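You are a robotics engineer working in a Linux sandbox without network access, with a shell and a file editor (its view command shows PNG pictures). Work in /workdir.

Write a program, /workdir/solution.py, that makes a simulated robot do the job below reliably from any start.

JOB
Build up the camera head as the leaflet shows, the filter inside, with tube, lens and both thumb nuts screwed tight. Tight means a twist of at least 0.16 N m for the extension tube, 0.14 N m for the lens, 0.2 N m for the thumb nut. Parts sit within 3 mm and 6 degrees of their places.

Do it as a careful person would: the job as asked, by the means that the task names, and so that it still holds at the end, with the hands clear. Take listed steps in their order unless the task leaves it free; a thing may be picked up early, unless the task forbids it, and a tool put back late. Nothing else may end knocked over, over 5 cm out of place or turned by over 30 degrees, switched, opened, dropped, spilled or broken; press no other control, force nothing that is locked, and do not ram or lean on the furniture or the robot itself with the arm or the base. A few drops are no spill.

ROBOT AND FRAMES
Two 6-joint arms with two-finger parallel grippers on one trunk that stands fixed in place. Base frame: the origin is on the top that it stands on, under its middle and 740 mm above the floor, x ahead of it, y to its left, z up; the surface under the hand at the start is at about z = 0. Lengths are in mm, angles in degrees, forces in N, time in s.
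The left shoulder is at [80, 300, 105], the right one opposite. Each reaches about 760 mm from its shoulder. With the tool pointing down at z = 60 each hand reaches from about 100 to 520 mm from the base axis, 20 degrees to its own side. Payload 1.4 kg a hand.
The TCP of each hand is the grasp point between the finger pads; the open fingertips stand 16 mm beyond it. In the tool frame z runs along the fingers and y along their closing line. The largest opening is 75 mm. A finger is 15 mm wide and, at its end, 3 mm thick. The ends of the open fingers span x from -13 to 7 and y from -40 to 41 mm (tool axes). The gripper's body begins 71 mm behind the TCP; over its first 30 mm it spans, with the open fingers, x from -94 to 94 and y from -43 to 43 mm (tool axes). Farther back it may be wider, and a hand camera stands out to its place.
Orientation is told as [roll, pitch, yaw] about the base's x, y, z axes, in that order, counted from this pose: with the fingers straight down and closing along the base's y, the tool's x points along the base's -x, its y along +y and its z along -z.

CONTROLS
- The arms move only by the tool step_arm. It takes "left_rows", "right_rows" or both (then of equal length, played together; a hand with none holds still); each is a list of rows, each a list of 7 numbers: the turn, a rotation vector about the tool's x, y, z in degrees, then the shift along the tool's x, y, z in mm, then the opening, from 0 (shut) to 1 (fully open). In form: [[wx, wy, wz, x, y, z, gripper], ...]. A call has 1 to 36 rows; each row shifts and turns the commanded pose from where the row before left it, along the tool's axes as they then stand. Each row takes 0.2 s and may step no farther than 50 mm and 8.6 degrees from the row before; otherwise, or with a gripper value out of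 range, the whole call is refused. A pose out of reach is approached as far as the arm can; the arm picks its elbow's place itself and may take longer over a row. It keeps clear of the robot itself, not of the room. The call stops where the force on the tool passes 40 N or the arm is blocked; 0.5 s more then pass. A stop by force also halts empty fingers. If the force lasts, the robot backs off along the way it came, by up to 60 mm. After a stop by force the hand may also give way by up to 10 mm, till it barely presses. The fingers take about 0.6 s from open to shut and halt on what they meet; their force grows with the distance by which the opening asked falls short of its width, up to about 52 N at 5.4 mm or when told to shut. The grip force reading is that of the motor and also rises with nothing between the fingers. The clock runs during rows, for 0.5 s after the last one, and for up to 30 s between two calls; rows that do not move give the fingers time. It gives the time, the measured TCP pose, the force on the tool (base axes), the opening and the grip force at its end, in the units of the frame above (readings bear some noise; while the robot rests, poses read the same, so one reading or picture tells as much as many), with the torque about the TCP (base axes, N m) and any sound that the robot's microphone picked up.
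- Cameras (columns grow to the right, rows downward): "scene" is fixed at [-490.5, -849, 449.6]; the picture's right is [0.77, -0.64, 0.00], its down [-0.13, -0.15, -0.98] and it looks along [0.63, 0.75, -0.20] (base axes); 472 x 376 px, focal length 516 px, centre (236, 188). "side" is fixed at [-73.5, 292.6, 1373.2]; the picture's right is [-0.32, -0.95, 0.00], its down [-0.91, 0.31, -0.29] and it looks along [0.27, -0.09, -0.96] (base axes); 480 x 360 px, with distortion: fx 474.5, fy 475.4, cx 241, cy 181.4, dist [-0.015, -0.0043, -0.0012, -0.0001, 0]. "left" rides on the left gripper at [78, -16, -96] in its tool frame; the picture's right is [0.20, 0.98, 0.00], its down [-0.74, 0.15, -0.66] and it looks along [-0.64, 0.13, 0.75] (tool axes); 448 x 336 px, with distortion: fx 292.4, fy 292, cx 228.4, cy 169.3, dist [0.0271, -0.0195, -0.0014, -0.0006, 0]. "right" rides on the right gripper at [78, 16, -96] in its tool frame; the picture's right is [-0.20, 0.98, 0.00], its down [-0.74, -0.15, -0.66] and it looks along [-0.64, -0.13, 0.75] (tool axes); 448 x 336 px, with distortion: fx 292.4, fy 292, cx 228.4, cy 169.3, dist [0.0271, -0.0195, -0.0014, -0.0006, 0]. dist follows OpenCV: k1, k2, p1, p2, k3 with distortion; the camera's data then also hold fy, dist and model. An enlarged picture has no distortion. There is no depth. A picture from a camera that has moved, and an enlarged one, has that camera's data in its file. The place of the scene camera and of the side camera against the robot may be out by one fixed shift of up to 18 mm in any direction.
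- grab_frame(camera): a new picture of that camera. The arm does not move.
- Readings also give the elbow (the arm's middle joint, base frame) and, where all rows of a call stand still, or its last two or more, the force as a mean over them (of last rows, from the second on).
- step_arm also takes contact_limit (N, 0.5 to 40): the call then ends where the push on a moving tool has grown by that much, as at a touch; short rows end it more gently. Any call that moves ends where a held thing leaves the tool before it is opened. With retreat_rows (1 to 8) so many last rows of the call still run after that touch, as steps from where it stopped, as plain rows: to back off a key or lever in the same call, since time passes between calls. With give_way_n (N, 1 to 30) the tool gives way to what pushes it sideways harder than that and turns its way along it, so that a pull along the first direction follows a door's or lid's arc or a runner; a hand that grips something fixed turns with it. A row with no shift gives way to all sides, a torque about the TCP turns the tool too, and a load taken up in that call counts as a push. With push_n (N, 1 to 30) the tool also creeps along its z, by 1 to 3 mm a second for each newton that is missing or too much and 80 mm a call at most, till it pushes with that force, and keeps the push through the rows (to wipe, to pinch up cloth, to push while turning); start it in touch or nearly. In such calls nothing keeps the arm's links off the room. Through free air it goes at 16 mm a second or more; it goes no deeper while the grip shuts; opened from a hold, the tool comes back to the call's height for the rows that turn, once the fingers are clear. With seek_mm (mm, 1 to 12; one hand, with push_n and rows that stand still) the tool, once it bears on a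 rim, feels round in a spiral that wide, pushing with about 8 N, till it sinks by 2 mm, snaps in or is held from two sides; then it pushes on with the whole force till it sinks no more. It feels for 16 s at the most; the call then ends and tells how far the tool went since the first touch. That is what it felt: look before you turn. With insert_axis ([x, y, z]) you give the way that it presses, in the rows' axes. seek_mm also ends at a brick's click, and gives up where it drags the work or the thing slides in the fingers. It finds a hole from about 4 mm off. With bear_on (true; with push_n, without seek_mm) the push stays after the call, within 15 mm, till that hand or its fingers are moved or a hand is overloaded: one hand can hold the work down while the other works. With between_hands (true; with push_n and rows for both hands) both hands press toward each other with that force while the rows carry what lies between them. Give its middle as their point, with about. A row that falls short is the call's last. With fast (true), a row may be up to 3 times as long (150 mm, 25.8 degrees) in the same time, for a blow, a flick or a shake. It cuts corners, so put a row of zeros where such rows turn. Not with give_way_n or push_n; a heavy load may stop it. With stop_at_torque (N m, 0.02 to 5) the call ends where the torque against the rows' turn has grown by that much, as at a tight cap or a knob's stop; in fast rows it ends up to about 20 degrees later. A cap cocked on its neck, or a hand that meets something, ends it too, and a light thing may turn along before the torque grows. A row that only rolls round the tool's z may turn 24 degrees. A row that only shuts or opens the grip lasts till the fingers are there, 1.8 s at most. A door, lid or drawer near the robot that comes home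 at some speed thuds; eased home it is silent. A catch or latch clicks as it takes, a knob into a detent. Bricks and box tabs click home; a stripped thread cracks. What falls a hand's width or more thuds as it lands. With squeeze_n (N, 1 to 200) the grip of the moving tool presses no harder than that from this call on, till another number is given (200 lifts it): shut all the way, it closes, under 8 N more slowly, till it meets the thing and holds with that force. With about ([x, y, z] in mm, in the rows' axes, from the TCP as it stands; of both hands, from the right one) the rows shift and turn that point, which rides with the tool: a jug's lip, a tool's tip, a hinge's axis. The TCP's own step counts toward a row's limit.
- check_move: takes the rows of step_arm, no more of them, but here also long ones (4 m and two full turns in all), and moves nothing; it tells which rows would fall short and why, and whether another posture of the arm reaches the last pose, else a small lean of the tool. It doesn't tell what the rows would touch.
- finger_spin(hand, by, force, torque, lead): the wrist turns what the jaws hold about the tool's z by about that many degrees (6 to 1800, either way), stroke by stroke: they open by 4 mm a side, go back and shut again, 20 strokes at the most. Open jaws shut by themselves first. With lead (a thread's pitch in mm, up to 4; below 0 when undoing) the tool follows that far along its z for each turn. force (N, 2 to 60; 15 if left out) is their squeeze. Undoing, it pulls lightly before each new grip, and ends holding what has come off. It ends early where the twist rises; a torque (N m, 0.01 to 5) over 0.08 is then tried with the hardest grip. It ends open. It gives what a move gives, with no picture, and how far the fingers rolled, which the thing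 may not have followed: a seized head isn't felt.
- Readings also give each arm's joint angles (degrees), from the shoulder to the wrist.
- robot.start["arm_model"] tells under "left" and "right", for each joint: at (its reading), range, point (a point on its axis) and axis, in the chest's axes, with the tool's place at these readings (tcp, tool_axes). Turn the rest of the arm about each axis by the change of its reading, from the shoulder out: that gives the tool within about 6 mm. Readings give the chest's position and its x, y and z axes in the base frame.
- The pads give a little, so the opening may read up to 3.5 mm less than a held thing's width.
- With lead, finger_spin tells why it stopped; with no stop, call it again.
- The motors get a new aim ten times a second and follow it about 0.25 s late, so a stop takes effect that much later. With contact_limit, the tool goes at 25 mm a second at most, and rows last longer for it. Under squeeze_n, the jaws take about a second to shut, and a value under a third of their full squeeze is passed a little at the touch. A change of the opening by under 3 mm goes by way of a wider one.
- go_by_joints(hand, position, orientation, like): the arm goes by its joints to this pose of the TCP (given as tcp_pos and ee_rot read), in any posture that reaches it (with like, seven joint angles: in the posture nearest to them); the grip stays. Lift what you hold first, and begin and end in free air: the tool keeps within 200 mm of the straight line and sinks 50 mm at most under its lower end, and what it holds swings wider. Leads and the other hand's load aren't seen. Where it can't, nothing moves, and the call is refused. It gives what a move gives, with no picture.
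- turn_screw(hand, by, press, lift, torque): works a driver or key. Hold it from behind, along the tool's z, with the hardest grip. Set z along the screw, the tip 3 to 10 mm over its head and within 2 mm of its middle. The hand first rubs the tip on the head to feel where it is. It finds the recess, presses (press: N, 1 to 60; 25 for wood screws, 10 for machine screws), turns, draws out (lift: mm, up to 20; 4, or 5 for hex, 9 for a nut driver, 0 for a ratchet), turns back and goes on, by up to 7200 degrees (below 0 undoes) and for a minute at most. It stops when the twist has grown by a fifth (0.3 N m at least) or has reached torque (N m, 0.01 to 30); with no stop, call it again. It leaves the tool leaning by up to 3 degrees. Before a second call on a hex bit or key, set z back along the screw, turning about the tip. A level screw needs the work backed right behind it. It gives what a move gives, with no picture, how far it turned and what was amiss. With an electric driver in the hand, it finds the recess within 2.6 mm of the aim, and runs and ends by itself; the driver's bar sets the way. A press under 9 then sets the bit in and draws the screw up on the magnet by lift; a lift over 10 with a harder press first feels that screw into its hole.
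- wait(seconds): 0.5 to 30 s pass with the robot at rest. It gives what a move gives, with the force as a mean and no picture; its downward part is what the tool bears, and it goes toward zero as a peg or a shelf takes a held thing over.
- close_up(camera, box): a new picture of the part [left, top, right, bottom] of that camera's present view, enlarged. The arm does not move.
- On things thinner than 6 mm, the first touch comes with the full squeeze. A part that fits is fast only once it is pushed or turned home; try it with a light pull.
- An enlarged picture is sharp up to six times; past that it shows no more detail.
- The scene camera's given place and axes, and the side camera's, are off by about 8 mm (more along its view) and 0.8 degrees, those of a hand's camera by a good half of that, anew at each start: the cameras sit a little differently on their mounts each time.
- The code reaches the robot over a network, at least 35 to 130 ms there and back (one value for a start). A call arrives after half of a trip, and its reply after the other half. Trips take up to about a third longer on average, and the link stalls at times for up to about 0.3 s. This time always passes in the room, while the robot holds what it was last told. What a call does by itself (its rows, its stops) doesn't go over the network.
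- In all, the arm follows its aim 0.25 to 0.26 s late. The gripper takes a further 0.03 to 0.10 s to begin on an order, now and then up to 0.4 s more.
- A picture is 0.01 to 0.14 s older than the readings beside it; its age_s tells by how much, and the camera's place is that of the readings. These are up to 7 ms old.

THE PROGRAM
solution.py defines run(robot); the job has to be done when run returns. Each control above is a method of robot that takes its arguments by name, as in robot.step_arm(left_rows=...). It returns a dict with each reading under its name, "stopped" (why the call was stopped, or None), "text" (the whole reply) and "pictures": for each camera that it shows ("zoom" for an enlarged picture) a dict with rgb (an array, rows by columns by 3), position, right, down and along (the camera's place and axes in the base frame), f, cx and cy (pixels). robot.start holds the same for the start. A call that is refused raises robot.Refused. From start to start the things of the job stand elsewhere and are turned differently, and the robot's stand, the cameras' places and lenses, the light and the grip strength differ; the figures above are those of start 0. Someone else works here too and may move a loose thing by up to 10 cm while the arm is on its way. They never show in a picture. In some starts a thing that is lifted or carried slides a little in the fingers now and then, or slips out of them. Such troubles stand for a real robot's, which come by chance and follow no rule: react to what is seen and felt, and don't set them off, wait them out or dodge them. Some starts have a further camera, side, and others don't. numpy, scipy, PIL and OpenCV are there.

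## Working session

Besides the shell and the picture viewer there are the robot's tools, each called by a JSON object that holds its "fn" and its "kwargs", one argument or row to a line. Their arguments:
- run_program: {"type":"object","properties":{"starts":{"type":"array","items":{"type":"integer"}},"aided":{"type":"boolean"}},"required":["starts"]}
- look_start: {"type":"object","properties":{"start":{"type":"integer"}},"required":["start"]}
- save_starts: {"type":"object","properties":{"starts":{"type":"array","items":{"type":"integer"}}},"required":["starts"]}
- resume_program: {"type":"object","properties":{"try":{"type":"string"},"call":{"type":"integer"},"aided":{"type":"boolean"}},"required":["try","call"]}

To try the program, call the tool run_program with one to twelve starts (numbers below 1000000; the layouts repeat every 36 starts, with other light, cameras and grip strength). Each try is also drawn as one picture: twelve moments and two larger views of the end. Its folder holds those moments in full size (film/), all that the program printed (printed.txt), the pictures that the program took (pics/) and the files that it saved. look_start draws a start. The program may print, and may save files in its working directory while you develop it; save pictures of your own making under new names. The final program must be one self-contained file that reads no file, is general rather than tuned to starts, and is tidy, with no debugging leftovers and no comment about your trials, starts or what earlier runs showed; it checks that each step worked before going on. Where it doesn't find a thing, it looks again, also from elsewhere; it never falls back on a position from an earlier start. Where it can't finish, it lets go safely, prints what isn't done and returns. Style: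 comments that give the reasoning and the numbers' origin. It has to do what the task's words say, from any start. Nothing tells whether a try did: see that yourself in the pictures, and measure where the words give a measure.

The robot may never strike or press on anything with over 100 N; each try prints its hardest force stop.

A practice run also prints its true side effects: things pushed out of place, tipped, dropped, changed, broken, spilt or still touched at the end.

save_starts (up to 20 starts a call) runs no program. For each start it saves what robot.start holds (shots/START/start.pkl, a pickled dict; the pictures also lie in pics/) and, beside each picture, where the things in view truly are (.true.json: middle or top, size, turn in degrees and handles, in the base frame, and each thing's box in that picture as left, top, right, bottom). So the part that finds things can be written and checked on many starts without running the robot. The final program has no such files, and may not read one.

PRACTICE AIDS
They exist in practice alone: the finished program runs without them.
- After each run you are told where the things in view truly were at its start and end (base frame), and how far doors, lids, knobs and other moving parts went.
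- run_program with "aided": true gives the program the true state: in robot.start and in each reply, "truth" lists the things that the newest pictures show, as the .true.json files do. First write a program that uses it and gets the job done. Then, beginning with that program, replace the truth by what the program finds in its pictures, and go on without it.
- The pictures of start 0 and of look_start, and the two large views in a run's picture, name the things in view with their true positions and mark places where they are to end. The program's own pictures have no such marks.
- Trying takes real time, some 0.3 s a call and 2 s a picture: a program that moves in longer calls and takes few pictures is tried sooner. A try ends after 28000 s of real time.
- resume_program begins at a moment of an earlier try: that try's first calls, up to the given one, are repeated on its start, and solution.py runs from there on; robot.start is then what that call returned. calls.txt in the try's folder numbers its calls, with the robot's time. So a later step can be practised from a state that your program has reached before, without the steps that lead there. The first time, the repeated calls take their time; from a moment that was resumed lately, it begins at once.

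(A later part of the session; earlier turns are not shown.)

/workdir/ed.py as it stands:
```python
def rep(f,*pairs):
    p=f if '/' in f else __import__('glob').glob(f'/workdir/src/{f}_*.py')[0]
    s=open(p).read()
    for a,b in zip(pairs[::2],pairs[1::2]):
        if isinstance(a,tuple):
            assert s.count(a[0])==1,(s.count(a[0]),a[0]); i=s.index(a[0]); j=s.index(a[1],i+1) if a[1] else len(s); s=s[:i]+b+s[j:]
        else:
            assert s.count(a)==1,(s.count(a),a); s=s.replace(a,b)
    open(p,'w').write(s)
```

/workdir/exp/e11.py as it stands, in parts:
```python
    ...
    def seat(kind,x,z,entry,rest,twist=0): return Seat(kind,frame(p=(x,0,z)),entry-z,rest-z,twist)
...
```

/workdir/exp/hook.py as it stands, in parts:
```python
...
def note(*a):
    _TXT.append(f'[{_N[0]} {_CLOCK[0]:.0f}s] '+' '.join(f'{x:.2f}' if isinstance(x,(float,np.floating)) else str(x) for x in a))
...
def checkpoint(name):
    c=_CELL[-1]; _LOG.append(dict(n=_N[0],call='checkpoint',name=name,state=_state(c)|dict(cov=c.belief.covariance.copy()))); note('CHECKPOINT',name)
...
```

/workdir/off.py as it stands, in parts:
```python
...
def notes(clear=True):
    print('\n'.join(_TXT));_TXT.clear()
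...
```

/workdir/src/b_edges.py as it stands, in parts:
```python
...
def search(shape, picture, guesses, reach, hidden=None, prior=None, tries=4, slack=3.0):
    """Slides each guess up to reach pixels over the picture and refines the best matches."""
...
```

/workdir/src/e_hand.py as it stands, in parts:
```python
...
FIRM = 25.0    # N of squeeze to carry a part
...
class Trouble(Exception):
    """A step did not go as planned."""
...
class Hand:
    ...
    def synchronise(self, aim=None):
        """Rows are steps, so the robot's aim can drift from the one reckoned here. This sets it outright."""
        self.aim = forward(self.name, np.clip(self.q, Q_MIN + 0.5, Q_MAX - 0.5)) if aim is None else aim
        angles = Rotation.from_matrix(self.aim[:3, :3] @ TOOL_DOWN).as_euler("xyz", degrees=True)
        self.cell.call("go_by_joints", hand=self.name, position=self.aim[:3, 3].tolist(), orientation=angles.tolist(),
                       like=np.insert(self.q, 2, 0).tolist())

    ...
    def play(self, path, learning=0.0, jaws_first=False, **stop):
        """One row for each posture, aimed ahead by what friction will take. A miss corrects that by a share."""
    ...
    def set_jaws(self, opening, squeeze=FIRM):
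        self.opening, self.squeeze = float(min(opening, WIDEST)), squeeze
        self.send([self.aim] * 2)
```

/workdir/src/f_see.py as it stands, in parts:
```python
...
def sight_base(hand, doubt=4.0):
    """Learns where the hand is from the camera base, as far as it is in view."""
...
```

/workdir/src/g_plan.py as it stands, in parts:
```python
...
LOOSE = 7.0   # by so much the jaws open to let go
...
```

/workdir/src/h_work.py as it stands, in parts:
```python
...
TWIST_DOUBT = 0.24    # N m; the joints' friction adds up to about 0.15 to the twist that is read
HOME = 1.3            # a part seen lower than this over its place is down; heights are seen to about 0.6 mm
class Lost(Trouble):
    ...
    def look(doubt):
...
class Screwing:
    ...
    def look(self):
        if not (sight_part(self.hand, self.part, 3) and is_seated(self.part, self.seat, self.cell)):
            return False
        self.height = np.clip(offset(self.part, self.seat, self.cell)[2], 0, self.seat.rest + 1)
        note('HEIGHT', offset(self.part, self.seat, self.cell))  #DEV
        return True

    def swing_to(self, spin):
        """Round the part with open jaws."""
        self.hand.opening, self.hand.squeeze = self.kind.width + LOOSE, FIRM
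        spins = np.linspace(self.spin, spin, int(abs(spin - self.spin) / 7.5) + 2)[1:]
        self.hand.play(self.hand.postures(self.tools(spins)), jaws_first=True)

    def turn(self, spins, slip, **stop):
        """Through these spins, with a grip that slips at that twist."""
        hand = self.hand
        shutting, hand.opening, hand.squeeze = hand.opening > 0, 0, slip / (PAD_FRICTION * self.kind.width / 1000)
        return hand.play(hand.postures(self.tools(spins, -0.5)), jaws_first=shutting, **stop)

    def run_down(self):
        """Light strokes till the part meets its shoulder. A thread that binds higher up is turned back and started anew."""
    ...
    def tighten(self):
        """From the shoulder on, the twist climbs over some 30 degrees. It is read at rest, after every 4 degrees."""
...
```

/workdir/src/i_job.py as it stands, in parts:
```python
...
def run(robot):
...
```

{"fn": "run_program", "kwargs": {
  "starts": [108,109,110,111,112,113,114,115,116,117,118,119]
}}

```text
start 108: the program ran to its end; ended at 1550 s after 692 calls; force stops 0; side effects: none; picture: runs/021_start108/film.png
truly, at the start (base frame, mm): red filter middle [424.0, 453.0, 5.0], turned 92.0 degrees; ring light middle [384.0, -29.0, 8.0], turned 4.0 degrees; spacer middle [386.0, 175.0, 28.0], turned -169.0 degrees; spacer middle [289.0, 167.0, 28.0], turned -17.0 degrees; extension tube middle [182.0, 167.0, 9.0], turned -65.0 degrees; lens middle [492.0, 167.0, 19.0], turned 1.0 degrees; thumb nut middle [233.0, 32.0, 8.0], turned 79.0 degrees; thumb nut middle [300.0, 58.0, 8.0], turned 128.0 degrees; optics board middle [370.0, 320.0, 11.0], turned -90.0 degrees; light rest middle [361.0, -108.0, 6.0], turned -120.0 degrees; leaflet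 middle [646.0, 62.0, 133.0], turned -97.0 degrees
truly, at the end (base frame, mm): red filter middle [370.0, 100.0, 59.0], turned 59.0 degrees; ring light middle [370.0, 100.0, 116.0], turned -90.0 degrees; spacer middle [370.0, 44.0, 80.0], turned -95.0 degrees; spacer middle [371.0, 156.0, 80.0], turned 54.0 degrees; extension tube middle [370.0, 100.0, 65.0], turned -143.0 degrees; lens middle [370.0, 100.0, 88.0], turned -37.0 degrees; thumb nut middle [370.0, 156.0, 125.0], turned 156.0 degrees; thumb nut middle [370.0, 44.0, 125.0], turned -25.0 degrees; optics board middle [370.0, 320.0, 11.0], turned -90.0 degrees; light rest middle [361.0, -108.0, 6.0], turned -120.0 degrees
the left arm fell short of a pose; trying again
the left arm fell short of a pose; trying again
the left arm fell short of a pose; trying again
[692 1550s] end real 1861.08 cpu 70.63

start 109: the program ran to its end; ended at 1439 s after 622 calls; force stops 0; side effects: none; picture: runs/021_start109/film.png
truly, at the start (base frame, mm): red filter middle [508.0, -21.0, 5.0], turned 168.0 degrees; ring light middle [260.0, -314.0, 8.0], turned -34.0 degrees; spacer middle [377.0, -25.0, 28.0], turned 166.0 degrees; spacer middle [442.0, -117.0, 28.0], turned -48.0 degrees; extension tube middle [249.0, 158.0, 13.0], turned -174.0 degrees; lens middle [513.0, -249.0, 19.0], turned -73.0 degrees; thumb nut middle [303.0, -156.0, 8.0], turned -73.0 degrees; thumb nut middle [498.0, -432.0, 8.0], turned 169.0 degrees; light rest middle [331.0, -289.0, 6.0], turned -57.0 degrees; optics board middle [330.0, 112.0, 11.0], turned -78.0 degrees; leaflet middle [671.0, -200.0, 133.0], turned -87.0 degrees; box of nitrile gloves middle [690.0, 380.0, 33.0], turned -86.0 degrees
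truly, at the end (base frame, mm): red filter middle [370.0, -150.0, 59.0], turned -83.0 degrees; ring light middle [370.0, -150.0, 116.0], turned 90.0 degrees; spacer middle [370.0, -94.0, 80.0], turned -115.0 degrees; spacer middle [370.0, -206.0, 80.0], turned 20.0 degrees; extension tube middle [370.0, -150.0, 65.0], turned -180.0 degrees; lens middle [370.0, -150.0, 88.0], turned 5.0 degrees; thumb nut middle [370.0, -206.0, 125.0], turned -35.0 degrees; thumb nut middle [370.0, -94.0, 125.0], turned 167.0 degrees; light rest middle [331.0, -289.0, 6.0], turned -57.0 degrees; optics board middle [330.0, 112.0, 11.0], turned -78.0 degrees
the right arm has no free way; trying again
[622 1438s] end real 1774.61 cpu 68.74

start 110: the program ran to its end; ended at 1668 s after 741 calls; force stops 0; side effects: none; picture: runs/021_start110/film.png
truly, at the start (base frame, mm): red filter middle [347.0, -135.0, 5.0], turned 41.0 degrees; ring light middle [207.0, -416.0, 8.0], turned -51.0 degrees; spacer middle [413.0, 107.0, 34.0], turned 140.0 degrees; spacer middle [260.0, -8.0, 28.0], turned -13.0 degrees; extension tube middle [430.0, -145.0, 9.0], turned -80.0 degrees; lens middle [491.0, 257.0, 19.0], turned -115.0 degrees; thumb nut middle [207.0, 102.0, 8.0], turned -70.0 degrees; thumb nut middle [213.0, -374.0, 8.0], turned -150.0 degrees; light rest middle [410.0, -270.0, 6.0], turned -90.0 degrees; optics board middle [370.0, 170.0, 11.0], turned -90.0 degrees; box of nitrile gloves middle [690.0, 480.0, 33.0], turned -86.0 degrees; leaflet middle [667.0, 11.0, 133.0], turned -95.0 degrees
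truly, at the end (base frame, mm): red filter middle [370.0, -50.0, 59.0], turned 57.0 degrees; ring light middle [370.0, -50.0, 116.0], turned 90.0 degrees; spacer middle [371.0, 6.0, 80.0], turned 91.0 degrees; spacer middle [370.0, -106.0, 80.0], turned -81.0 degrees; extension tube middle [370.0, -50.0, 65.0], turned 56.0 degrees; lens middle [370.0, -50.0, 88.0], turned -119.0 degrees; thumb nut middle [370.0, -106.0, 125.0], turned -96.0 degrees; thumb nut middle [370.0, 6.0, 125.0], turned -75.0 degrees; optics board middle [370.0, 170.0, 11.0], turned -90.0 degrees; light rest middle [410.0, -270.0, 6.0], turned -90.0 degrees
the filter does not go in; trying again
the filter is not where it was; trying again
the thumb nut does not show on its shoulder; trying again
[741 1668s] end real 1953.63 cpu 73.81

start 111: the program ran to its end; ended at 1508 s after 667 calls; force stops 0; side effects: none; picture: runs/021_start111/film.png
truly, at the start (base frame, mm): red filter middle [256.0, 261.0, 5.0], turned 85.0 degrees; ring light middle [254.0, -67.0, 8.0], turned 0.0 degrees; spacer middle [434.0, 133.0, 28.0], turned -97.0 degrees; spacer middle [302.0, 72.0, 28.0], turned 104.0 degrees; extension tube middle [275.0, 8.0, 9.0], turned -65.0 degrees; lens middle [429.0, -72.0, 19.0], turned -118.0 degrees; thumb nut middle [295.0, -296.0, 8.0], turned 106.0 degrees; thumb nut middle [335.0, -178.0, 8.0], turned 172.0 degrees; optics board middle [370.0, 270.0, 11.0], turned -90.0 degrees; light rest middle [410.0, -170.0, 6.0], turned -90.0 degrees; leaflet middle [653.0, 66.0, 133.0], turned -81.0 degrees; box of nitrile gloves middle [690.0, 580.0, 33.0], turned -86.0 degrees
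truly, at the end (base frame, mm): red filter middle [370.0, 50.0, 59.0], turned -64.0 degrees; ring light middle [370.0, 50.0, 116.0], turned -90.0 degrees; spacer middle [370.0, 106.0, 80.0], turned -57.0 degrees; spacer middle [371.0, -6.0, 80.0], turned 153.0 degrees; extension tube middle [370.0, 50.0, 65.0], turned -54.0 degrees; lens middle [370.0, 50.0, 88.0], turned -56.0 degrees; thumb nut middle [370.0, 106.0, 125.0], turned 179.0 degrees; thumb nut middle [370.0, -6.0, 125.0], turned 162.0 degrees; optics board middle [370.0, 270.0, 11.0], turned -90.0 degrees; light rest middle [410.0, -170.0, 6.0], turned -90.0 degrees
the right arm fell short of a pose; trying again
[667 1508s] end real 1820.15 cpu 69.58

start 112: the program ran to its end; ended at 1556 s after 694 calls; force stops 0; side effects: none; picture: runs/021_start112/film.png
truly, at the start (base frame, mm): red filter middle [412.0, 111.0, 5.0], turned 2.0 degrees; ring light middle [267.0, -212.0, 8.0], turned -176.0 degrees; spacer middle [201.0, 26.0, 28.0], turned -71.0 degrees; spacer middle [442.0, -102.0, 28.0], turned 16.0 degrees; extension tube middle [189.0, -131.0, 9.0], turned -55.0 degrees; lens middle [230.0, -37.0, 19.0], turned -106.0 degrees; thumb nut middle [326.0, 2.0, 8.0], turned 114.0 degrees; thumb nut middle [291.0, -392.0, 8.0], turned -132.0 degrees; light rest middle [360.0, -320.0, 6.0], turned -90.0 degrees; optics board middle [320.0, 120.0, 11.0], turned -90.0 degrees; box of nitrile gloves middle [640.0, 430.0, 33.0], turned -86.0 degrees; leaflet middle [608.0, -24.0, 133.0], turned -84.0 degrees
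truly, at the end (base frame, mm): red filter middle [320.0, -100.0, 59.0], turned -78.0 degrees; ring light middle [320.0, -100.0, 116.0], turned -90.0 degrees; spacer middle [321.0, -44.0, 80.0], turned -129.0 degrees; spacer middle [320.0, -156.0, 80.0], turned -1.0 degrees; extension tube middle [320.0, -100.0, 65.0], turned 105.0 degrees; lens middle [320.0, -100.0, 88.0], turned -126.0 degrees; thumb nut middle [320.0, -156.0, 125.0], turned -97.0 degrees; thumb nut middle [320.0, -44.0, 125.0], turned -6.0 degrees; optics board middle [320.0, 120.0, 11.0], turned -90.0 degrees; light rest middle [360.0, -320.0, 6.0], turned -90.0 degrees
the right arm fell short of a pose; trying again
the right arm fell short of a pose; trying again
[694 1556s] end real 1996.08 cpu 73.45

start 113: the program ran to its end; ended at 1715 s after 788 calls; force stops 0; side effects: none; picture: runs/021_start113/film.png
truly, at the start (base frame, mm): red filter middle [293.0, 124.0, 5.0], turned -54.0 degrees; ring light middle [484.0, -106.0, 8.0], turned 84.0 degrees; spacer middle [263.0, 186.0, 28.0], turned -68.0 degrees; spacer middle [280.0, -25.0, 28.0], turned -167.0 degrees; extension tube middle [479.0, 182.0, 13.0], turned -46.0 degrees; lens middle [211.0, 181.0, 19.0], turned -94.0 degrees; thumb nut middle [134.0, -96.0, 8.0], turned 77.0 degrees; thumb nut middle [221.0, -138.0, 8.0], turned -14.0 degrees; optics board middle [413.0, 193.0, 11.0], turned -102.0 degrees; light rest middle [410.0, -170.0, 6.0], turned -90.0 degrees; leaflet middle [647.0, -43.0, 133.0], turned -91.0 degrees; box of nitrile gloves middle [690.0, 580.0, 33.0], turned -86.0 degrees
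truly, at the end (base frame, mm): red filter middle [370.0, 50.0, 59.0], turned -52.0 degrees; ring light middle [370.0, 50.0, 116.0], turned 90.0 degrees; spacer middle [370.0, 106.0, 80.0], turned -124.0 degrees; spacer middle [370.0, -6.0, 80.0], turned -124.0 degrees; extension tube middle [370.0, 50.0, 65.0], turned -52.0 degrees; lens middle [370.0, 50.0, 88.0], turned -132.0 degrees; thumb nut middle [370.0, 106.0, 125.0], turned 13.0 degrees; thumb nut middle [370.0, -6.0, 125.0], turned -28.0 degrees; optics board middle [413.0, 193.0, 11.0], turned -102.0 degrees; light rest middle [410.0, -170.0, 6.0], turned -90.0 degrees
the filter is not where it was; trying again
the thumb nut does not show on its shoulder; trying again
the thumb nut does not show on its shoulder; trying again
[788 1715s] end real 2106.44 cpu 85.41

start 114: the program ran to its end; ended at 1387 s after 773 calls; force stops 0; side effects: none; picture: runs/021_start114/film.png
truly, at the start (base frame, mm): red filter middle [257.0, -67.0, 5.0], turned -178.0 degrees; ring light middle [413.0, -198.0, 16.0], turned 179.0 degrees; spacer middle [159.0, 120.0, 34.0], turned -10.0 degrees; spacer middle [398.0, 52.0, 28.0], turned 34.0 degrees; extension tube middle [217.0, 210.0, 15.0], turned -137.0 degrees; lens middle [356.0, 136.0, 19.0], turned 142.0 degrees; thumb nut middle [312.0, -252.0, 8.0], turned 142.0 degrees; thumb nut middle [424.0, -23.0, 8.0], turned -5.0 degrees; light rest middle [400.0, -260.0, 6.0], turned -75.0 degrees; optics board middle [212.0, 187.0, 11.0], turned -92.0 degrees; leaflet middle [618.0, 79.0, 133.0], turned -92.0 degrees; box of nitrile gloves middle [640.0, 530.0, 33.0], turned -86.0 degrees
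truly, at the end (base frame, mm): red filter middle [320.0, 0.0, 59.0], turned 171.0 degrees; ring light middle [413.0, -198.0, 16.0], turned 179.0 degrees; spacer middle [159.0, 120.0, 34.0], turned -10.0 degrees; spacer middle [398.0, 52.0, 28.0], turned 34.0 degrees; extension tube middle [217.0, 210.0, 15.0], turned -137.0 degrees; lens middle [356.0, 136.0, 19.0], turned 142.0 degrees; thumb nut middle [312.0, -252.0, 8.0], turned 142.0 degrees; thumb nut middle [424.0, -23.0, 8.0], turned -5.0 degrees; optics board middle [212.0, 187.0, 11.0], turned -92.0 degrees; light rest middle [400.0, -260.0, 6.0], turned -75.0 degrees
the extension tube is nowhere to be seen; trying again
the extension tube is nowhere to be seen; trying again
the extension tube is nowhere to be seen; trying again
the extension tube is nowhere to be seen; trying again
the extension tube is nowhere to be seen; trying again
the extension tube is nowhere to be seen; trying again
the extension tube is nowhere to be seen; trying again
the extension tube is nowhere to be seen; trying again
Stopped: the extension tube is nowhere to be seen. Not built in: extension tube, lens, spacer, spacer, ring light, thumb nut, thumb nut.
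[773 1387s] end real 1414.06 cpu 104.83

start 115: the program ran to its end; ended at 869 s after 421 calls; force stops 0; side effects: ch spacer1 is still touched; picture: runs/021_start115/film.png
truly, at the start (base frame, mm): red filter middle [423.0, 39.0, 5.0], turned 172.0 degrees; ring light middle [374.0, -187.0, 15.0], turned -143.0 degrees; spacer middle [450.0, -90.0, 28.0], turned 97.0 degrees; spacer middle [342.0, 312.0, 7.0], turned 71.0 degrees; extension tube middle [210.0, 115.0, 9.0], turned 78.0 degrees; lens middle [254.0, -108.0, 19.0], turned -144.0 degrees; thumb nut middle [246.0, -27.0, 8.0], turned -138.0 degrees; thumb nut middle [253.0, -404.0, 8.0], turned -133.0 degrees; light rest middle [393.0, -250.0, 6.0], turned -106.0 degrees; optics board middle [417.0, 207.0, 11.0], turned -100.0 degrees; leaflet middle [629.0, -162.0, 133.0], turned -102.0 degrees; box of nitrile gloves middle [690.0, 480.0, 33.0], turned -86.0 degrees
truly, at the end (base frame, mm): red filter middle [370.0, -50.0, 59.0], turned 143.0 degrees; ring light middle [374.0, -187.0, 15.0], turned -143.0 degrees; spacer middle [370.0, -106.0, 80.0], turned 104.0 degrees; spacer middle [379.0, 11.0, 189.0], turned -37.0 degrees; extension tube middle [370.0, -50.0, 65.0], turned 3.0 degrees; lens middle [370.0, -50.0, 88.0], turned -63.0 degrees; thumb nut middle [246.0, -27.0, 8.0], turned -138.0 degrees; thumb nut middle [253.0, -404.0, 8.0], turned -133.0 degrees; optics board middle [417.0, 207.0, 11.0], turned -100.0 degrees; light rest middle [393.0, -250.0, 6.0], turned -106.0 degrees; leaflet middle [629.0, -162.0, 133.0], turned -102.0 degrees
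the filter is not where it was; trying again
a pose is out of the left arm's reach; trying again
 in build_in
    self.recover()
    ~~~~~~~~~~~~^^
  File "solution.py", line 1703, in recover
    put_back(hand)
    ~~~~~~~~^^^^^^
  File "solution.py", line 1497, in put_back
    withdraw(hand, STUD_TOP + 15 - lowest(hand.load))
    ~~~~~~~~^^^^^^^^^^^^^^^^^^^^^^^^^^^^^^^^^^^^^^^^^
  File "solution.py", line 1511, in withdraw
    path = hand.postures(np.array([shifted(hand.pose, z * UP) for z in np.arange(4, lift + 1, 4)]))
  File "solution.py", line 662, in postures
    return self.belief.postures(self.name, T)
           ~~~~~~~~~~~~~~~~~~~~^^^^^^^^^^^^^^
  File "solution.py", line 529, in postures
    q = postures(hand, inv(self.root(hand)) @ T) - self[hand, "zero"] - self[hand, "play"]
                       ~~~~~~~~~~~~~~~~~~~~~^~~
ValueError: matmul: Input operand 1 has a mismatch in its core dimension 0, with gufunc signature (n?,k),(k,m?)->(n?,m?) (size 0 is different from 4)

[421 869s] end real 1026.45 cpu 49.35

start 116: the program ran to its end; ended at 1386 s after 607 calls; force stops 0; side effects: none; picture: runs/021_start116/film.png
truly, at the start (base frame, mm): red filter middle [339.0, 558.0, 5.0], turned -169.0 degrees; ring light middle [488.0, -61.0, 15.0], turned 110.0 degrees; spacer middle [420.0, 520.0, 28.0], turned -162.0 degrees; spacer middle [541.0, 215.0, 28.0], turned -53.0 degrees; extension tube middle [305.0, 233.0, 9.0], turned 57.0 degrees; lens middle [471.0, 186.0, 19.0], turned 3.0 degrees; thumb nut middle [224.0, -185.0, 8.0], turned -119.0 degrees; thumb nut middle [251.0, -135.0, 8.0], turned 45.0 degrees; optics board middle [370.0, 370.0, 11.0], turned -90.0 degrees; light rest middle [456.0, -49.0, 6.0],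 turned -123.0 degrees; leaflet middle [677.0, 183.0, 133.0], turned -90.0 degrees
truly, at the end (base frame, mm): red filter middle [370.0, 150.0, 59.0], turned 126.0 degrees; ring light middle [370.0, 150.0, 116.0], turned 90.0 degrees; spacer middle [370.0, 206.0, 80.0], turned -146.0 degrees; spacer middle [370.0, 94.0, 80.0], turned -73.0 degrees; extension tube middle [370.0, 150.0, 65.0], turned 38.0 degrees; lens middle [370.0, 150.0, 88.0], turned 88.0 degrees; thumb nut middle [370.0, 206.0, 125.0], turned -33.0 degrees; thumb nut middle [370.0, 94.0, 125.0], turned 138.0 degrees; optics board middle [370.0, 370.0, 11.0], turned -90.0 degrees
[607 1386s] end real 1703.65 cpu 60.19

start 117: the program ran to its end; ended at 1758 s after 801 calls; force stops 0; side effects: none; picture: runs/021_start117/film.png
truly, at the start (base frame, mm): red filter middle [158.0, 148.0, 5.0], turned -63.0 degrees; ring light middle [231.0, -230.0, 8.0], turned -19.0 degrees; spacer middle [509.0, 84.0, 28.0], turned 20.0 degrees; spacer middle [358.0, 344.0, 28.0], turned 38.0 degrees; extension tube middle [208.0, 11.0, 9.0], turned -82.0 degrees; lens middle [339.0, 39.0, 19.0], turned -9.0 degrees; thumb nut middle [479.0, -112.0, 8.0], turned -42.0 degrees; thumb nut middle [278.0, -14.0, 8.0], turned -157.0 degrees; light rest middle [410.0, -270.0, 6.0], turned -90.0 degrees; optics board middle [370.0, 170.0, 11.0], turned -90.0 degrees; leaflet middle [646.0, -61.0, 133.0], turned -94.0 degrees; box of nitrile gloves middle [690.0, 480.0, 33.0], turned -86.0 degrees
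truly, at the end (base frame, mm): red filter middle [370.0, -50.0, 59.0], turned 136.0 degrees; ring light middle [370.0, -50.0, 116.0], turned 90.0 degrees; spacer middle [370.0, -106.0, 80.0], turned -28.0 degrees; spacer middle [370.0, 6.0, 80.0], turned 46.0 degrees; extension tube middle [370.0, -50.0, 65.0], turned 29.0 degrees; lens middle [370.0, -50.0, 88.0], turned -44.0 degrees; thumb nut middle [370.0, -106.0, 125.0], turned -79.0 degrees; thumb nut middle [370.0, 6.0, 125.0], turned -106.0 degrees; optics board middle [370.0, 170.0, 11.0], turned -90.0 degrees; light rest middle [410.0, -270.0, 6.0], turned -90.0 degrees
the filter is not where it was; trying again
the extension tube does not get tight; trying again
[801 1758s] end real 2179.88 cpu 79.89

start 118: the program ran to its end; ended at 3269 s after 1756 calls; force stops 0; side effects: none; picture: runs/021_start118/film.png
truly, at the start (base frame, mm): red filter middle [326.0, -122.0, 5.0], turned 29.0 degrees; ring light middle [282.0, -335.0, 8.0], turned -144.0 degrees; spacer middle [447.0, 20.0, 28.0], turned 47.0 degrees; spacer middle [277.0, 163.0, 34.0], turned -147.0 degrees; extension tube middle [470.0, 146.0, 9.0], turned -158.0 degrees; lens middle [234.0, -73.0, 19.0], turned -40.0 degrees; thumb nut middle [321.0, -179.0, 8.0], turned -85.0 degrees; thumb nut middle [418.0, -100.0, 8.0], turned -138.0 degrees; light rest middle [389.0, -238.0, 6.0], turned -104.0 degrees; optics board middle [336.0, 180.0, 11.0], turned -101.0 degrees; leaflet middle [635.0, -148.0, 133.0], turned -95.0 degrees; box of nitrile gloves middle [690.0, 480.0, 33.0], turned -86.0 degrees
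truly, at the end (base frame, mm): red filter middle [370.0, -50.0, 59.0], turned -16.0 degrees; ring light middle [370.0, -50.0, 116.0], turned -90.0 degrees; spacer middle [370.0, -106.0, 80.0], turned 95.0 degrees; spacer middle [371.0, 6.0, 80.0], turned 164.0 degrees; extension tube middle [370.0, -50.0, 65.0], turned 122.0 degrees; lens middle [370.0, -50.0, 88.0], turned 1.0 degrees; thumb nut middle [370.0, -106.0, 125.0], turned -98.0 degrees; thumb nut middle [418.0, -100.0, 8.0], turned -138.0 degrees; optics board middle [336.0, 180.0, 11.0], turned -101.0 degrees; light rest middle [389.0, -238.0, 6.0], turned -104.0 degrees
the filter does not go in; trying again
the jaws did not shut squarely on the filter; trying again
the thumb nut is nowhere to be seen; trying again
the thumb nut is nowhere to be seen; trying again
the thumb nut is nowhere to be seen; trying again
the thumb nut is nowhere to be seen; trying again
the thumb nut is nowhere to be seen; trying again
the thumb nut is nowhere to be seen; trying again
the thumb nut is nowhere to be seen; trying again
the thumb nut is nowhere to be seen; trying again
Stopped: the thumb nut is nowhere to be seen. Not built in: thumb nut.
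[1756 3269s] end real 3334.21 cpu 193.49

start 119: the program ran to its end; ended at 1469 s after 668 calls; force stops 0; side effects: none; picture: runs/021_start119/film.png
truly, at the start (base frame, mm): red filter middle [460.0, 414.0, 5.0], turned 70.0 degrees; ring light middle [419.0, -45.0, 8.0], turned -159.0 degrees; spacer middle [263.0, 368.0, 28.0], turned -168.0 degrees; spacer middle [287.0, 287.0, 28.0], turned -162.0 degrees; extension tube middle [208.0, 239.0, 9.0], turned -176.0 degrees; lens middle [469.0, 358.0, 19.0], turned -154.0 degrees; thumb nut middle [499.0, 241.0, 8.0], turned 13.0 degrees; thumb nut middle [305.0, 57.0, 8.0], turned -48.0 degrees; optics board middle [370.0, 470.0, 11.0], turned -90.0 degrees; leaflet middle [662.0, 295.0, 133.0], turned -83.0 degrees; light rest middle [371.0, 30.0, 6.0], turned -97.0 degrees
truly, at the end (base frame, mm): red filter middle [370.0, 250.0, 59.0], turned 20.0 degrees; ring light middle [370.0, 250.0, 116.0], turned -90.0 degrees; spacer middle [370.0, 306.0, 80.0], turned -103.0 degrees; spacer middle [370.0, 194.0, 80.0], turned -102.0 degrees; extension tube middle [370.0, 250.0, 65.0], turned -111.0 degrees; lens middle [370.0, 250.0, 88.0], turned -77.0 degrees; thumb nut middle [370.0, 194.0, 125.0], turned -75.0 degrees; thumb nut middle [370.0, 306.0, 125.0], turned 53.0 degrees; light rest middle [371.0, 30.0, 6.0], turned -97.0 degrees
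the left arm stopped: stopped in row 8 (left hand): the held thing left the tool; the commanded pose is now the measured one; trying again
[668 1469s] end real 1790.01 cpu 63.89
```

```bash
cd /workdir && cat > tt.py <<'E'
"""tt.py run : tightening twists per part"""
import sys,glob,re
for d in sorted(glob.glob(f'runs/{sys.argv[1]}*')):
    out=[]
    for l in open(d+'/notes.txt'):
        if 'CHECKPOINT snug' in l: out.append([l.split()[-1][0]+':'])
        m=re.search(r'TIGHTEN (\S+) (\S+)',l)
        if m: out[-1].append(f'{float(m[2])*100:.0f}')
    n=int(sys.argv[2]) if sys.argv[2:] else 99
    print(d.split('start')[1],' | '.join(o[0]+(f'({len(o)-1})' if len(o)>n+1 else '')+' '.join(o[1:][-n:]) for o in out))
E
python3 tt.py 021
```

```text
108 t:22 24 31 30 36 66 81 62 | t:44 52 53 | t:45 50 45 | l:16 25 26 32 33 72 73 67 | n:18 12 19 22 29 35 35 43 47 49 56 | n:45 42 55 63 | n:16 18 17 23 22 30 32 36 40 45 49 53
109 t:13 12 21 27 29 34 30 57 63 61 | l:18 25 17 28 28 32 27 33 60 84 64 | n:10 15 21 24 22 27 34 40 41 37 52 56 58 | n:13 17 20 21 30 31 36 42 41 47 56 51
110 t:28 36 43 59 50 | l:21 25 28 27 32 39 60 63 | n:17 17 22 25 30 36 37 49 53 49 | n:9 13 21 23 27 27 35 38 43 46 51 55 | n:48 59 64
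111 t:12 23 28 35 32 42 69 64 | l:24 24 25 38 36 32 35 62 80 63 | n:12 14 15 22 31 35 31 40 46 46 49 | n:41 50 65 58 | n:24 14 22 28 30 29 39 39 44 48 54 52
112 t:25 25 30 34 40 52 46 40 27 12 37 57 | l:11 19 19 19 31 33 35 59 68 53 | l:53 43 36 22 8 23 43 | n:9 19 15 15 22 21 22 27 32 31 36 39 45 59 43 59 | n:46 59 71 | n:16 17 18 26 25 30 29 33 33 33 47 47 53
113 t:20 26 35 30 33 64 69 70 | l:23 28 20 23 29 29 28 38 62 76 59 | n:16 15 18 36 34 32 36 45 66 53 | n:45 54 75 | n:43 67 68 70 | n:5 17 28 24 25 31 35 39 48 45 49
114 
115 t:14 21 25 28 33 42 53 70 | l:17 23 27 31 44 55 39
116 t:17 24 34 35 32 59 67 66 | l:19 23 31 32 47 42 35 34 31 21 65 | n:17 25 17 29 27 33 40 42 46 49 54 | n:14 19 23 23 32 31 37 37 44 44 52 56 62
117 t:5 15 7 4 5 14 14 -2 7 4 7 9 9 8 10 7 8 11 6 7 8 11 8 11 7 7 9 9 11 10 9 13 6 9 7 7 8 11 8 8 9 13 9 7 5 8 7 9 5 9 4 6 | t:13 21 21 23 29 40 35 55 58 62 | l:17 25 29 28 38 59 73 55 | n:17 21 18 24 24 33 35 45 46 47 | n:20 27 28 28 35 40 46 47 52
118 t:10 23 24 30 35 33 53 69 71 | l:25 30 31 33 48 71 59 | n:8 14 18 16 18 23 41 29 34 38 42 52 57 48
119 t:10 19 27 25 27 36 45 60 53 | l:22 21 26 28 36 47 44 33 25 22 18 45 | n:8 18 11 15 24 21 27 26 32 36 45 49 47 | n:12 14 20 22 26 31 32 38 39 45 52 60
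```

```bash
cd /workdir && ./nt 021_start119 "snug lens" 16 60 | paste -sd'|'; ./nt 021_start112 "snug ext" 16 60 | paste -sd'|';  ./nt 021_start112 "snug lens" 34 120 | grep -v fit | paste -sd'|'; grep -h SOUND runs/021*/notes.txt | cut -c1-220
```

```text
347 CHECKPOINT snug lens|349 TIGHTEN 288.94 0.22 31.75|350 TIGHTEN 285.02 0.21 31.75|351 TIGHTEN 281.51 0.26 31.75|352 TIGHTEN 277.80 0.28 31.75|353 TIGHTEN 273.79 0.36 31.75|354 TIGHTEN 270.95 0.47 31.75|355 TIGHTEN 266.77 0.44 32.25|356 TIGHTEN 262.06 0.33 31.75|357 TIGHTEN 257.24 0.25 31.75|358 TIGHTEN 253.12 0.22 31.50|359 TIGHTEN 249.41 0.18 31.00|360 TIGHTEN 246.90 0.45 31.00|363 l LENS 0.68 375 at [377.3 247.5 68.6] tilt 0.50 moved [0|363 HEIGHT [0.43 -0. -0.23]|364 CHECKPOINT done 2|366 plans [('left', (2.64)), ('right', (-18.0))]
231 CHECKPOINT snug extension tube|233 TIGHTEN 204.84 0.25 43.75|234 TIGHTEN 201.49 0.25 43.75|235 TIGHTEN 197.39 0.30 43.75|236 TIGHTEN 193.49 0.34 43.75|237 TIGHTEN 189.60 0.40 43.75|238 TIGHTEN 186.49 0.52 44.00|239 TIGHTEN 182.46 0.46 44.25|240 TIGHTEN 178.26 0.40 44.25|241 TIGHTEN 173.14 0.27 44.00|242 TIGHTEN 168.22 0.12 43.25|243 TIGHTEN 165.40 0.37 43.00|244 TIGHTEN 162.92 0.57 43.25|247 l TUBE 0.87 272 at [309.2 -95.2 56.5] tilt 0.29 moved [0|247 HEIGHT [-0.33 0.14 0.22]|248 CHECKPOINT done 1|250 plans [('left', (2.86)), ('right', (2.94))]
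315 CHECKPOINT snug lens|317 TIGHTEN 328.76 0.11 31.50|318 TIGHTEN 325.18 0.19 31.50|319 TIGHTEN 321.49 0.19 31.50|320 TIGHTEN 317.69 0.19 31.00|321 TIGHTEN 313.63 0.31 31.00|322 TIGHTEN 309.53 0.33 31.00|323 TIGHTEN 306.16 0.35 31.00|324 TIGHTEN 303.93 0.59 31.00|325 TIGHTEN 300.58 0.68 31.50|326 TIGHTEN 295.38 0.53 31.75|327 SOUND right hand out of reach, approached as far as the arm can: row 1 (row 1: the arm can't take that pose from thi|329 TROUBLE the right arm fell short of a pose|335 r LENS 0.73 297 at [308.7 -94.9 68.7] tilt 0.54 moved [-0.3 -0.1 0.2]|335 CHECKPOINT set 2|337 STROKES right 5 384.00 224.00|339 r BASE 0.89 226 at [309.4 -95.5 -0.1] tilt 0.12 moved [0.2 -0.4 -0.1] c 1|340 r LENS 0.70 362 at [309.1 -95.1 68.8] tilt 0.21 moved [0.4 -0.2 0.1]|340 HEIGHT [0.05 0.08 -0.04]|342 r BASE 0.88 208 at [309.7 -95.5 -0.2] tilt 0.02 moved [0.5 -0.3 -0.2] c 3|344 STOPPED stopped in row 4 (right hand): the torque grew by the amount asked; the commanded pose is now the measured o|344 STROKE 5.90 -0.09 31.25|346 r LENS 0.76 378 at [309.8 -95.5 68.7] tilt 0.51 moved [0.7 -0.4 -0.]|346 HEIGHT [-0.31 -0.54 -0.06]|347 CHECKPOINT snug lens|349 TIGHTEN 330.46 0.53 31.75|350 TIGHTEN 326.51 0.43 32.00|351 TIGHTEN 322.18 0.36 32.00|352 TIGHTEN 317.45 0.22 31.75|353 TIGHTEN 312.45 0.08 31.50|354 TIGHTEN 309.25 0.23 31.25|355 TIGHTEN 306.25 0.43 31.00|358 r LENS 0.75 385 at [309.2 -95.2 69.1] tilt 0.48 moved [-0.7 0.3 0.3]|358 HEIGHT [0.01 0.12 0.27]|359 CHECKPOINT done 2
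[219 435s] SOUND left hand out of reach, approached as far as the arm can: row 1 (row 1: the arm can't take that pose from this posture; short by 0.0 mm and 4.0 degrees)
[244 478s] SOUND left hand out of reach, approached as far as the arm can: row 1 (row 1: the arm can't take that pose from this posture; short by 0.0 mm and 4.0 degrees)
[562 1196s] SOUND left hand out of reach, approached as far as the arm can: row 1 (row 1: the arm can't take that pose from this posture; short by 0.0 mm and 4.0 degrees)
[537 1146s] SOUND right hand out of reach, approached as far as the arm can: row 1 (row 1: the arm can't take that pose from this posture; short by 0.0 mm and 3.0 degrees)
[327 684s] SOUND right hand out of reach, approached as far as the arm can: row 1 (row 1: the arm can't take that pose from this posture; short by 0.0 mm and 4.0 degrees)
[569 1211s] SOUND right hand out of reach, approached as far as the arm can: row 1 (row 1: the arm can't take that pose from this posture; short by 0.0 mm and 4.0 degrees)
```

```bash
cd /workdir && python3 - <<'E'
from ed import rep
rep('h',('    def tighten(self):','    def run(self):'),'''    def tighten(self):
        """One slow stroke; whether the part got tight in it.

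        From the shoulder on, the twist climbs over some 30 degrees. It is read at rest, and has to be there twice.
        """
        reached = 0
        self.swing_to(min(self.middle + 32, self.spins[0]))
        for spin in np.arange(self.spin - 4, max(self.middle - 32, self.spins[-1]), -4):
            twist = self.turn(np.array([spin]), 0.65)[self.hand.name + "_torque"][2]
            note('TIGHTEN', self.spin, twist, self.hand.gap)  #DEV
            reached += twist > self.seat.twist + TWIST_DOUBT
            if reached == 2:
                break
        self.hand.opening, self.hand.squeeze = self.kind.width + LOOSE, FIRM
        self.hand.play([self.hand.q])   # takes the twist off
        return reached == 2

''',
('        self.swing_to(self.spins[0])\n        try:','        finally:'),'''        try:
            for _ in range(5):
                self.run_down()
                checkpoint('snug ' + self.kind.name)  #DEV
                if self.tighten():
                    break
            else:
                raise Trouble(f"the {self.kind.name} does not get tight")
''',
'''            self.swing_to(self.spins[0])
        raise Trouble''','''        raise Trouble''',
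'''            stopped = self.turn(''','''            self.swing_to(self.spins[0])
            stopped = self.turn(''',
'TWIST_DOUBT = 0.24 ','TWIST_DOUBT = 0.26 ')
E
for s in 110 113; do grep -B7 "TROUBLE the thumb" runs/021_start$s/notes.txt | grep -v TIGHTEN| cut -c1-130; done; grep -h "fit.* NUT" runs/021_start113/notes.txt | tail -32 | awk '{printf "%s:%s/%s ",$4,$7,$8}'
```

```text
[711 1612s]    fit 711 left NUT 0.75 337 at [369.9  14.2 119.1] tilt 0.19 moved [-0.1  0.4  0.9]
[711 1612s] HEIGHT [0.04 0.17 1.47]
[711 1612s] TROUBLE the thumb nut does not show on its shoulder
[630 1305s]    fit 630 left NUT 0.77 354 at [379.7  15.6 119.2] tilt 0.09 moved [0.1 0.6 1.2]
[630 1305s] HEIGHT [0.1  0.01 1.58]
[630 1305s] TROUBLE the thumb nut does not show on its shoulder
--
[647 1339s] HEIGHT [ 0.87 -0.4   0.39]
[648 1341s] CHECKPOINT snug thumb nut
[655 1349s]    fit 655 left NUT 0.81 349 at [379.8  15.8 118.9] tilt 0.17 moved [-0.2 -0.6  0.9]
[655 1349s] HEIGHT [ 0.26 -0.13  1.31]
[655 1349s] TROUBLE the thumb nut does not show on its shoulder
560:0.81/264 563:0.83/262 569:0.82/267 579:0.79/346 587:0.82/345 595:0.78/342 603:0.79/346 611:0.79/344 615:0.82/318 630:0.77/354 636:0.80/175 641:0.79/252 647:0.80/337 655:0.81/349 661:0.81/172 666:0.81/261 672:0.77/352 681:0.78/353 686:0.80/159 688:0.81/269 692:0.83/294 700:0.90/218 711:0.91/218 718:0.87/218 721:0.88/227 727:0.81/261 737:0.73/291 745:0.70/296 753:0.71/293 761:0.64/298 767:0.70/299 783:0.76/300 
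```

```bash
cd /workdir && python3 - <<'E'
from ed import rep
rep('h','''        if not self.look() or self.height > HOME:
''','''        sight_base(hand)
        if not self.look() or self.height > 1.5 * HOME:
''',
'''                hand.set_jaws(self.kind.width + LOOSE)
                self.look()
            if stopped:
                hand.synchronise()
''','''                hand.set_jaws(self.kind.width + LOOSE)
                if binds:
                    sight_base(hand)
                self.look()
            if stopped:
                hand.synchronise()
''')
E
grep -B12 -A8 "TROUBLE" runs/021_start109/notes.txt | cut -c1-150; ./nt 021_start110 "PLAN filter" 75 125 | grep -v settle
```

```text
[119 215s] LOWER [ 0.07 -0.74  4.2 ] [-0.5, -0.4, 0.0]
[120 217s] LOWER [ 0.07 -0.68  3.37] [-2.1, -1.4, 3.0]
[121 218s] LOWER [ 0.37 -0.48  3.18] [-2.8, -0.7, 2.9]
[122 218s]    fit 122 right FILTER 0.83 263 at [ 359.1 -161.    58. ] tilt 0.74 moved [ 0.  -0.4  0.2]
[122 218s] held moved [-0.11  0.14  0.04  0.28  0.08 -0.34]
[122 218s] DOWN [-0.01 -0.54  3.41] toward camera 0.19
[125 220s]    fit 125 right FILTER 0.81 205 at [ 358.7 -162.9   54.8] tilt 1.03 moved [-0.5 -1.6 -3.9]
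[125 220s] PUT [-1.92 -0.18  0.23] 1.03
[126 223s] CHECKPOINT set 0
[126 223s] CHECKPOINT done 0
[128 231s] plans [('left', np.float64(2.68)), ('right', np.float64(2.72))]
[128 231s] PLAN extension tube right True lean 5.00 [67. 42. 68. 58. 96. 97.] [ 18.  11. 103.  61.  87.  95.]
[128 231s] TROUBLE the right arm has no free way
[130 236s]    fit 130 left TUBE 0.88 277 at [251.2 151.7   5. ] tilt 11.62 moved [-0.3  0.   0. ]
[132 240s] plans [('left', np.float64(2.68)), ('right', np.float64(2.7))]
[132 240s] PLAN extension tube right True lean 30.00 [ 70.  30.  91.  24.  83. -39.] [ 19.  10. 104.  57.  62. -82.]
[134 250s]    fit 134 right TUBE 0.85 274 at [250.1 152.9   4. ] tilt 11.53 moved [-1.1  1.2 -1. ]
[136 252s]    fit 136 right TUBE 0.80 439 at [250.3 152.5   4.2] tilt 11.55 moved [ 0.3 -0.4  0.3]
[136 252s]       settle [ 0.35 -0.21  0.43] 0.21
[138 254s]    fit 138 right TUBE 0.86 440 at [250.3 152.4   4.1] tilt 11.51 moved [-0.1 -0.  -0.2]
[138 254s]       settle [ 0.33 -0.61 -1.07] 0.17
96 PLAN filter right True lean 5.00 [19. 15. 113. 53. 85. 102.] [46. 25. 86. 70. 94. -103.]
98 r FILTER 0.97 127 at [351.5 -126.7 -0.4] tilt 0.54 moved [0.1 0.6 -0.7]
100 r FILTER 0.92 159 at [351.7 -127.4 -0.8] tilt 0.30 moved [0.3 -0.7 -0.5]
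102 r FILTER 0.92 168 at [351.9 -127.7 -1.3] tilt 0.40 moved [0.2 -0.4 -0.4]
107 r BASE 0.86 240 at [372.1 -41.1 -0.5] tilt 0.14 moved [0.3 0.9 -0.5] c 2
108 r FILTER 0.89 278 at [371.8 -43.9 84.4] tilt 0.98 moved [1.7 -0.4 2.9]
108 held moved [-0.34 -0.31 -0.03 1.91 -0.41 -2.73]
112 r BASE 0.84 220 at [372.3 -41.3 0.] tilt 0.13 moved [0.4 0.6 0.] c 2
113 r FILTER 0.91 272 at [371.5 -42.4 65.] tilt 0.27 moved [0. -0.1 0.1]
113 held moved [0.01 0.05 0. 0.07 0.03 -0.07]
113 OFFER [-0.46 0.38 3.27] askew [-0.09 -0.26 0.13]
113 CHECKPOINT offered filter
114 LOWER [0.72 -0.39 7.07] [0.5, 0.6, 3.5]
115 LOWER [0.77 -0.44 6.97] [-1.7, -0.8, 3.8]
116 LOWER [0.78 -0.54 6.96] [-2.4, -2.8, 2.3]
117 FELT [0.5 -2.35 6.76]
118 LOWER [0.4 -2.7 6.87] [-2.8, -1.5, 2.7]
119 LOWER [0.4 -2.79 6.86] [-2.9, -2.8, 2.6]
120 r FILTER 0.89 229 at [374.7 -41.5 61.6] tilt 0.64 moved [0.1 -0.1 0.2]
120 held moved [0.12 0.3 0.01 0.17 0. -0.16]
120 DOWN [0.32 -2.92 7.03] toward camera 2.36
123 r BASE 0.83 219 at [372.2 -41.8 -0.2] tilt 0.02 moved [0.4 0.1 -0.2] c 1
124 r FILTER 0.91 272 at [371.2 -42.1 63.8] tilt 0.78 moved [-0.2 0.1 -0.2]
124 held moved [-0.11 -0.32 -0.01 -0.21 0.01 0.18]
124 OFFER [-0.19 0.67 2.06] askew [0.28 -0.73 -0.17]
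124 CHECKPOINT offered filter
125 LOWER [0.88 -0.57 7.25] [-1.2, -0.1, 3.7]
126 LOWER [0.98 -0.67 7.14] [-2.0, -1.5, 3.2]
127 LOWER [1.06 -0.44 6.91] [-6.6, -7.2, 1.1]
128 FELT [0.97 -4.25 7.]
129 LOWER [1.08 -4.69 7.23] [-3.4, -1.7, 2.1]
130 LOWER [2.02 -6.15 7.2] [-2.1, -1.4, 3.4]
131 r FILTER 0.89 269 at [377.8 -39.7 61.6] tilt 0.54 moved [-0.1 0.1 -0.2]
131 held moved [0.02 -0.2 0. -0.15 -0.02 0.15]
131 DOWN [2.1 -6.04 7.03] toward camera 4.18
136 r BASE 0.84 217 at [372.2 -41.4 0.2] tilt 0.13 moved [0.3 0.6 0.2] c 1
137 r FILTER 0.91 272 at [372. -42.2 64.7] tilt 0.20 moved [0.1 -0.1 0.2]
137 held moved [0.03 0.19 0. 0.17 0.02 -0.17]
137 OFFER [-0.29 -0.17 3.] askew [0.11 0.16 0.18]
137 CHECKPOINT offered filter
138 LOWER [0.23 -1.01 9.33] [-0.5, -2.2, 0.8]
139 LOWER [0.23 -0.98 7.19] [-0.7, -1.9, 1.7]
140 LOWER [0.22 -0.98 7.09] [-1.3, -2.4, 2.9]
141 LOWER [0.27 -1.2 7.09] [-4.2, -4.1, 2.3]
142 FELT [-0.66 -4.74 7.17]
143 LOWER [-0.76 -5.06 7.18] [-4.1, -2.4, 1.6]
144 LOWER [-0.92 -5.24 7.32] [0.4, 1.5, 5.6]
145 r FILTER 0.88 264 at [377. -42.6 61.7] tilt 1.41 moved [-0.1 0.1 -0.2]
145 held moved [-0.09 -0.18 -0.01 -0.17 -0. 0.2]
145 DOWN [-0.85 -5.12 7.1] toward camera 4.85
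145 TROUBLE the filter does not go in
158 r FILTER 0.94 221 at [352.6 -128.8 0.3] tilt 0.58 moved [0.3 -1. -0.]
160 plans [('left', (-8.08)), ('right', (2.22))]
160 PLAN filter right True lean 0.00 [21. 16. 111. 55. 90. 104.] [44. 27. 83. 72. 89. -105.]
162 r FILTER 0.97 119 at [352.4 -128.2 -0.2] tilt 0.89 moved [-0.2 0.6 -0.5]
164 r FILTER 0.00 128 at [356.1 -131.1 1.8] tilt 1.82 moved [3.8 -2.9 2.]
164 TROUBLE the filter is not where it was
170 r FILTER 0.00 235 at [331.7 -121.9 2.6] tilt 4.14 moved [-20.6 6.3 2.9]
194 r FILTER 0.97 140 at [291.2 -106.2 0.] tilt 0.75 moved [3.2 1.8 -4.7]
194 r FILTER 0.97 140 at [291.2 -106.2 0.] tilt 0.73 moved [3.2 1.8 -4.7]
194 r FILTER 0.98 95 at [291.2 -106.2 9.3] tilt 179.41 moved [3.2 1.8 4.6]
194 r FILTER 0.66 88 at [296.4 -106.6 -8.7] tilt 108.48 moved [8.4 1.4 -13.4]
195 r FILTER 0.93 287 at [290.8 -106.1 0.4] tilt 0.56 moved [-0.3 0.1 0.4]
197 plans [('left', (2.42)), ('right', (2.5))]
197 PLAN filter right True lean 0.00 [47. 11. 118. 54. 90. -85.] [44. 27. 83. 72. 89. -105.]
```

```bash
cd /workdir && cat > ins.py <<'E'
"""ins.py runs.. : insertion record"""
import sys,glob,re,collections,numpy as np
R=collections.defaultdict(list)
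vec=lambda l:[float(x) for x in re.search(r'[A-Z] \[([^\]]*)\]',l)[1].split()]
E={'filter':7.1,'extension tube':5.4,'lens':4.5,'spacer':79.7,'ring light':23.6,'thumb nut':13.6}
for a in sys.argv[1:]:
  for d in sorted(glob.glob(f'runs/{a}*')):
    cur=None
    for l in open(d+'/notes.txt'):
        if 'CHECKPOINT offered' in l: k=l.split('offered ')[1].strip();cur=dict(low=[],felt=0,s=d.split('start')[1])
        elif cur and 'LOWER' in l and not cur['felt']: cur['low'].append(vec(l))
        elif cur and 'FELT' in l: cur['felt']+=1
        elif cur and 'DOWN' in l:
            cur['down']=vec(l)
            if cur['low'] and cur['low'][0][2]>E[k]-4: R[k].append(cur)
            cur=None
for k,v in R.items():
    o=[]
    for c in v:
        p=next((p for p in c['low'] if p[2]<E[k]+0.4),c['low'][-1])
        o.append((np.hypot(*p[:2]),('' if not c['felt'] else f'F{c["felt"]}'+('!' if c['down'][2]>E[k]-1.3 else '')+'@'+c['s'])))
    print(k,' '.join(f'{a:.1f}{b}' for a,b in sorted(o)))
    print('   inside:',' '.join(f'{x:.1f}' for x in sorted(np.hypot(*c['down'][:2]) for c in v if c['down'][2]<E[k]-1.3)))
E
python3 ins.py 019 021
```

```text
filter 0.2 0.3 0.3 0.3 0.4 0.4 0.5 0.6F1@112 0.6 0.6F1!@112 0.6F1!@118 0.6F1!@118 0.6 0.7 0.8 0.8F1!@110 0.9 0.9 0.9 1.0 1.0F1!@110 1.0F1!@110 1.1 1.1 1.5F1!@118 1.6F1!@118 1.6F1!@118
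   inside: 0.3 0.4 0.4 0.5 0.5 0.5 0.5 0.5 0.6 0.6 0.8 0.8 0.8 0.9 1.1 1.2 1.2 1.6
extension tube 0.1 0.2 0.2 0.2 0.3 0.4 0.4 0.4 0.4 0.5 0.6 0.6 0.7 0.7 0.9 0.9 1.6
   inside: 0.1 0.2 0.2 0.2 0.3 0.3 0.3 0.3 0.3 0.3 0.4 0.4 0.5 0.5 0.7 0.8 0.9
lens 0.1 0.1 0.1 0.3 0.3 0.3 0.4 0.5 0.5 0.5 0.6 0.7 0.9 1.4 1.4
   inside: 0.2 0.3 0.4 0.4 0.5 0.5 0.5 0.5 0.6 0.6 0.6 0.7 0.8 0.8 1.3
spacer 0.1 0.3 0.4 0.5 0.5 0.5 0.6 0.6 0.6 0.7 0.7 0.7 0.8 0.8 0.9 1.0F1@110 1.0 1.0 1.0 1.1 1.1 1.1 1.3 1.4 1.5
   inside: 0.2 0.2 0.2 0.3 0.3 0.3 0.3 0.4 0.4 0.5 0.5 0.5 0.5 0.6 0.6 0.6 0.6 0.7 0.7 0.8 0.9 0.9 1.0 1.4 1.4
ring light 0.4 0.6 0.7 0.8 0.8 0.8 0.8 0.9 1.1 1.1 1.2 1.7F1@117 2.7F1!@113
   inside: 0.2 0.2 0.4 0.4 0.5 0.5 0.6 1.0 1.0 1.4 1.6 2.6
thumb nut 0.2 0.2 0.3 0.4 0.5 0.6 0.6 0.7 0.7 0.7 0.7 0.8 0.8 0.9 0.9 1.1 1.2 1.2 2.0 2.1F1@117
   inside: 0.1 0.2 0.2 0.3 0.3 0.3 0.3 0.4 0.4 0.4 0.4 0.5 0.5 0.5 0.5 0.6 0.6 0.9 1.1 1.3
```

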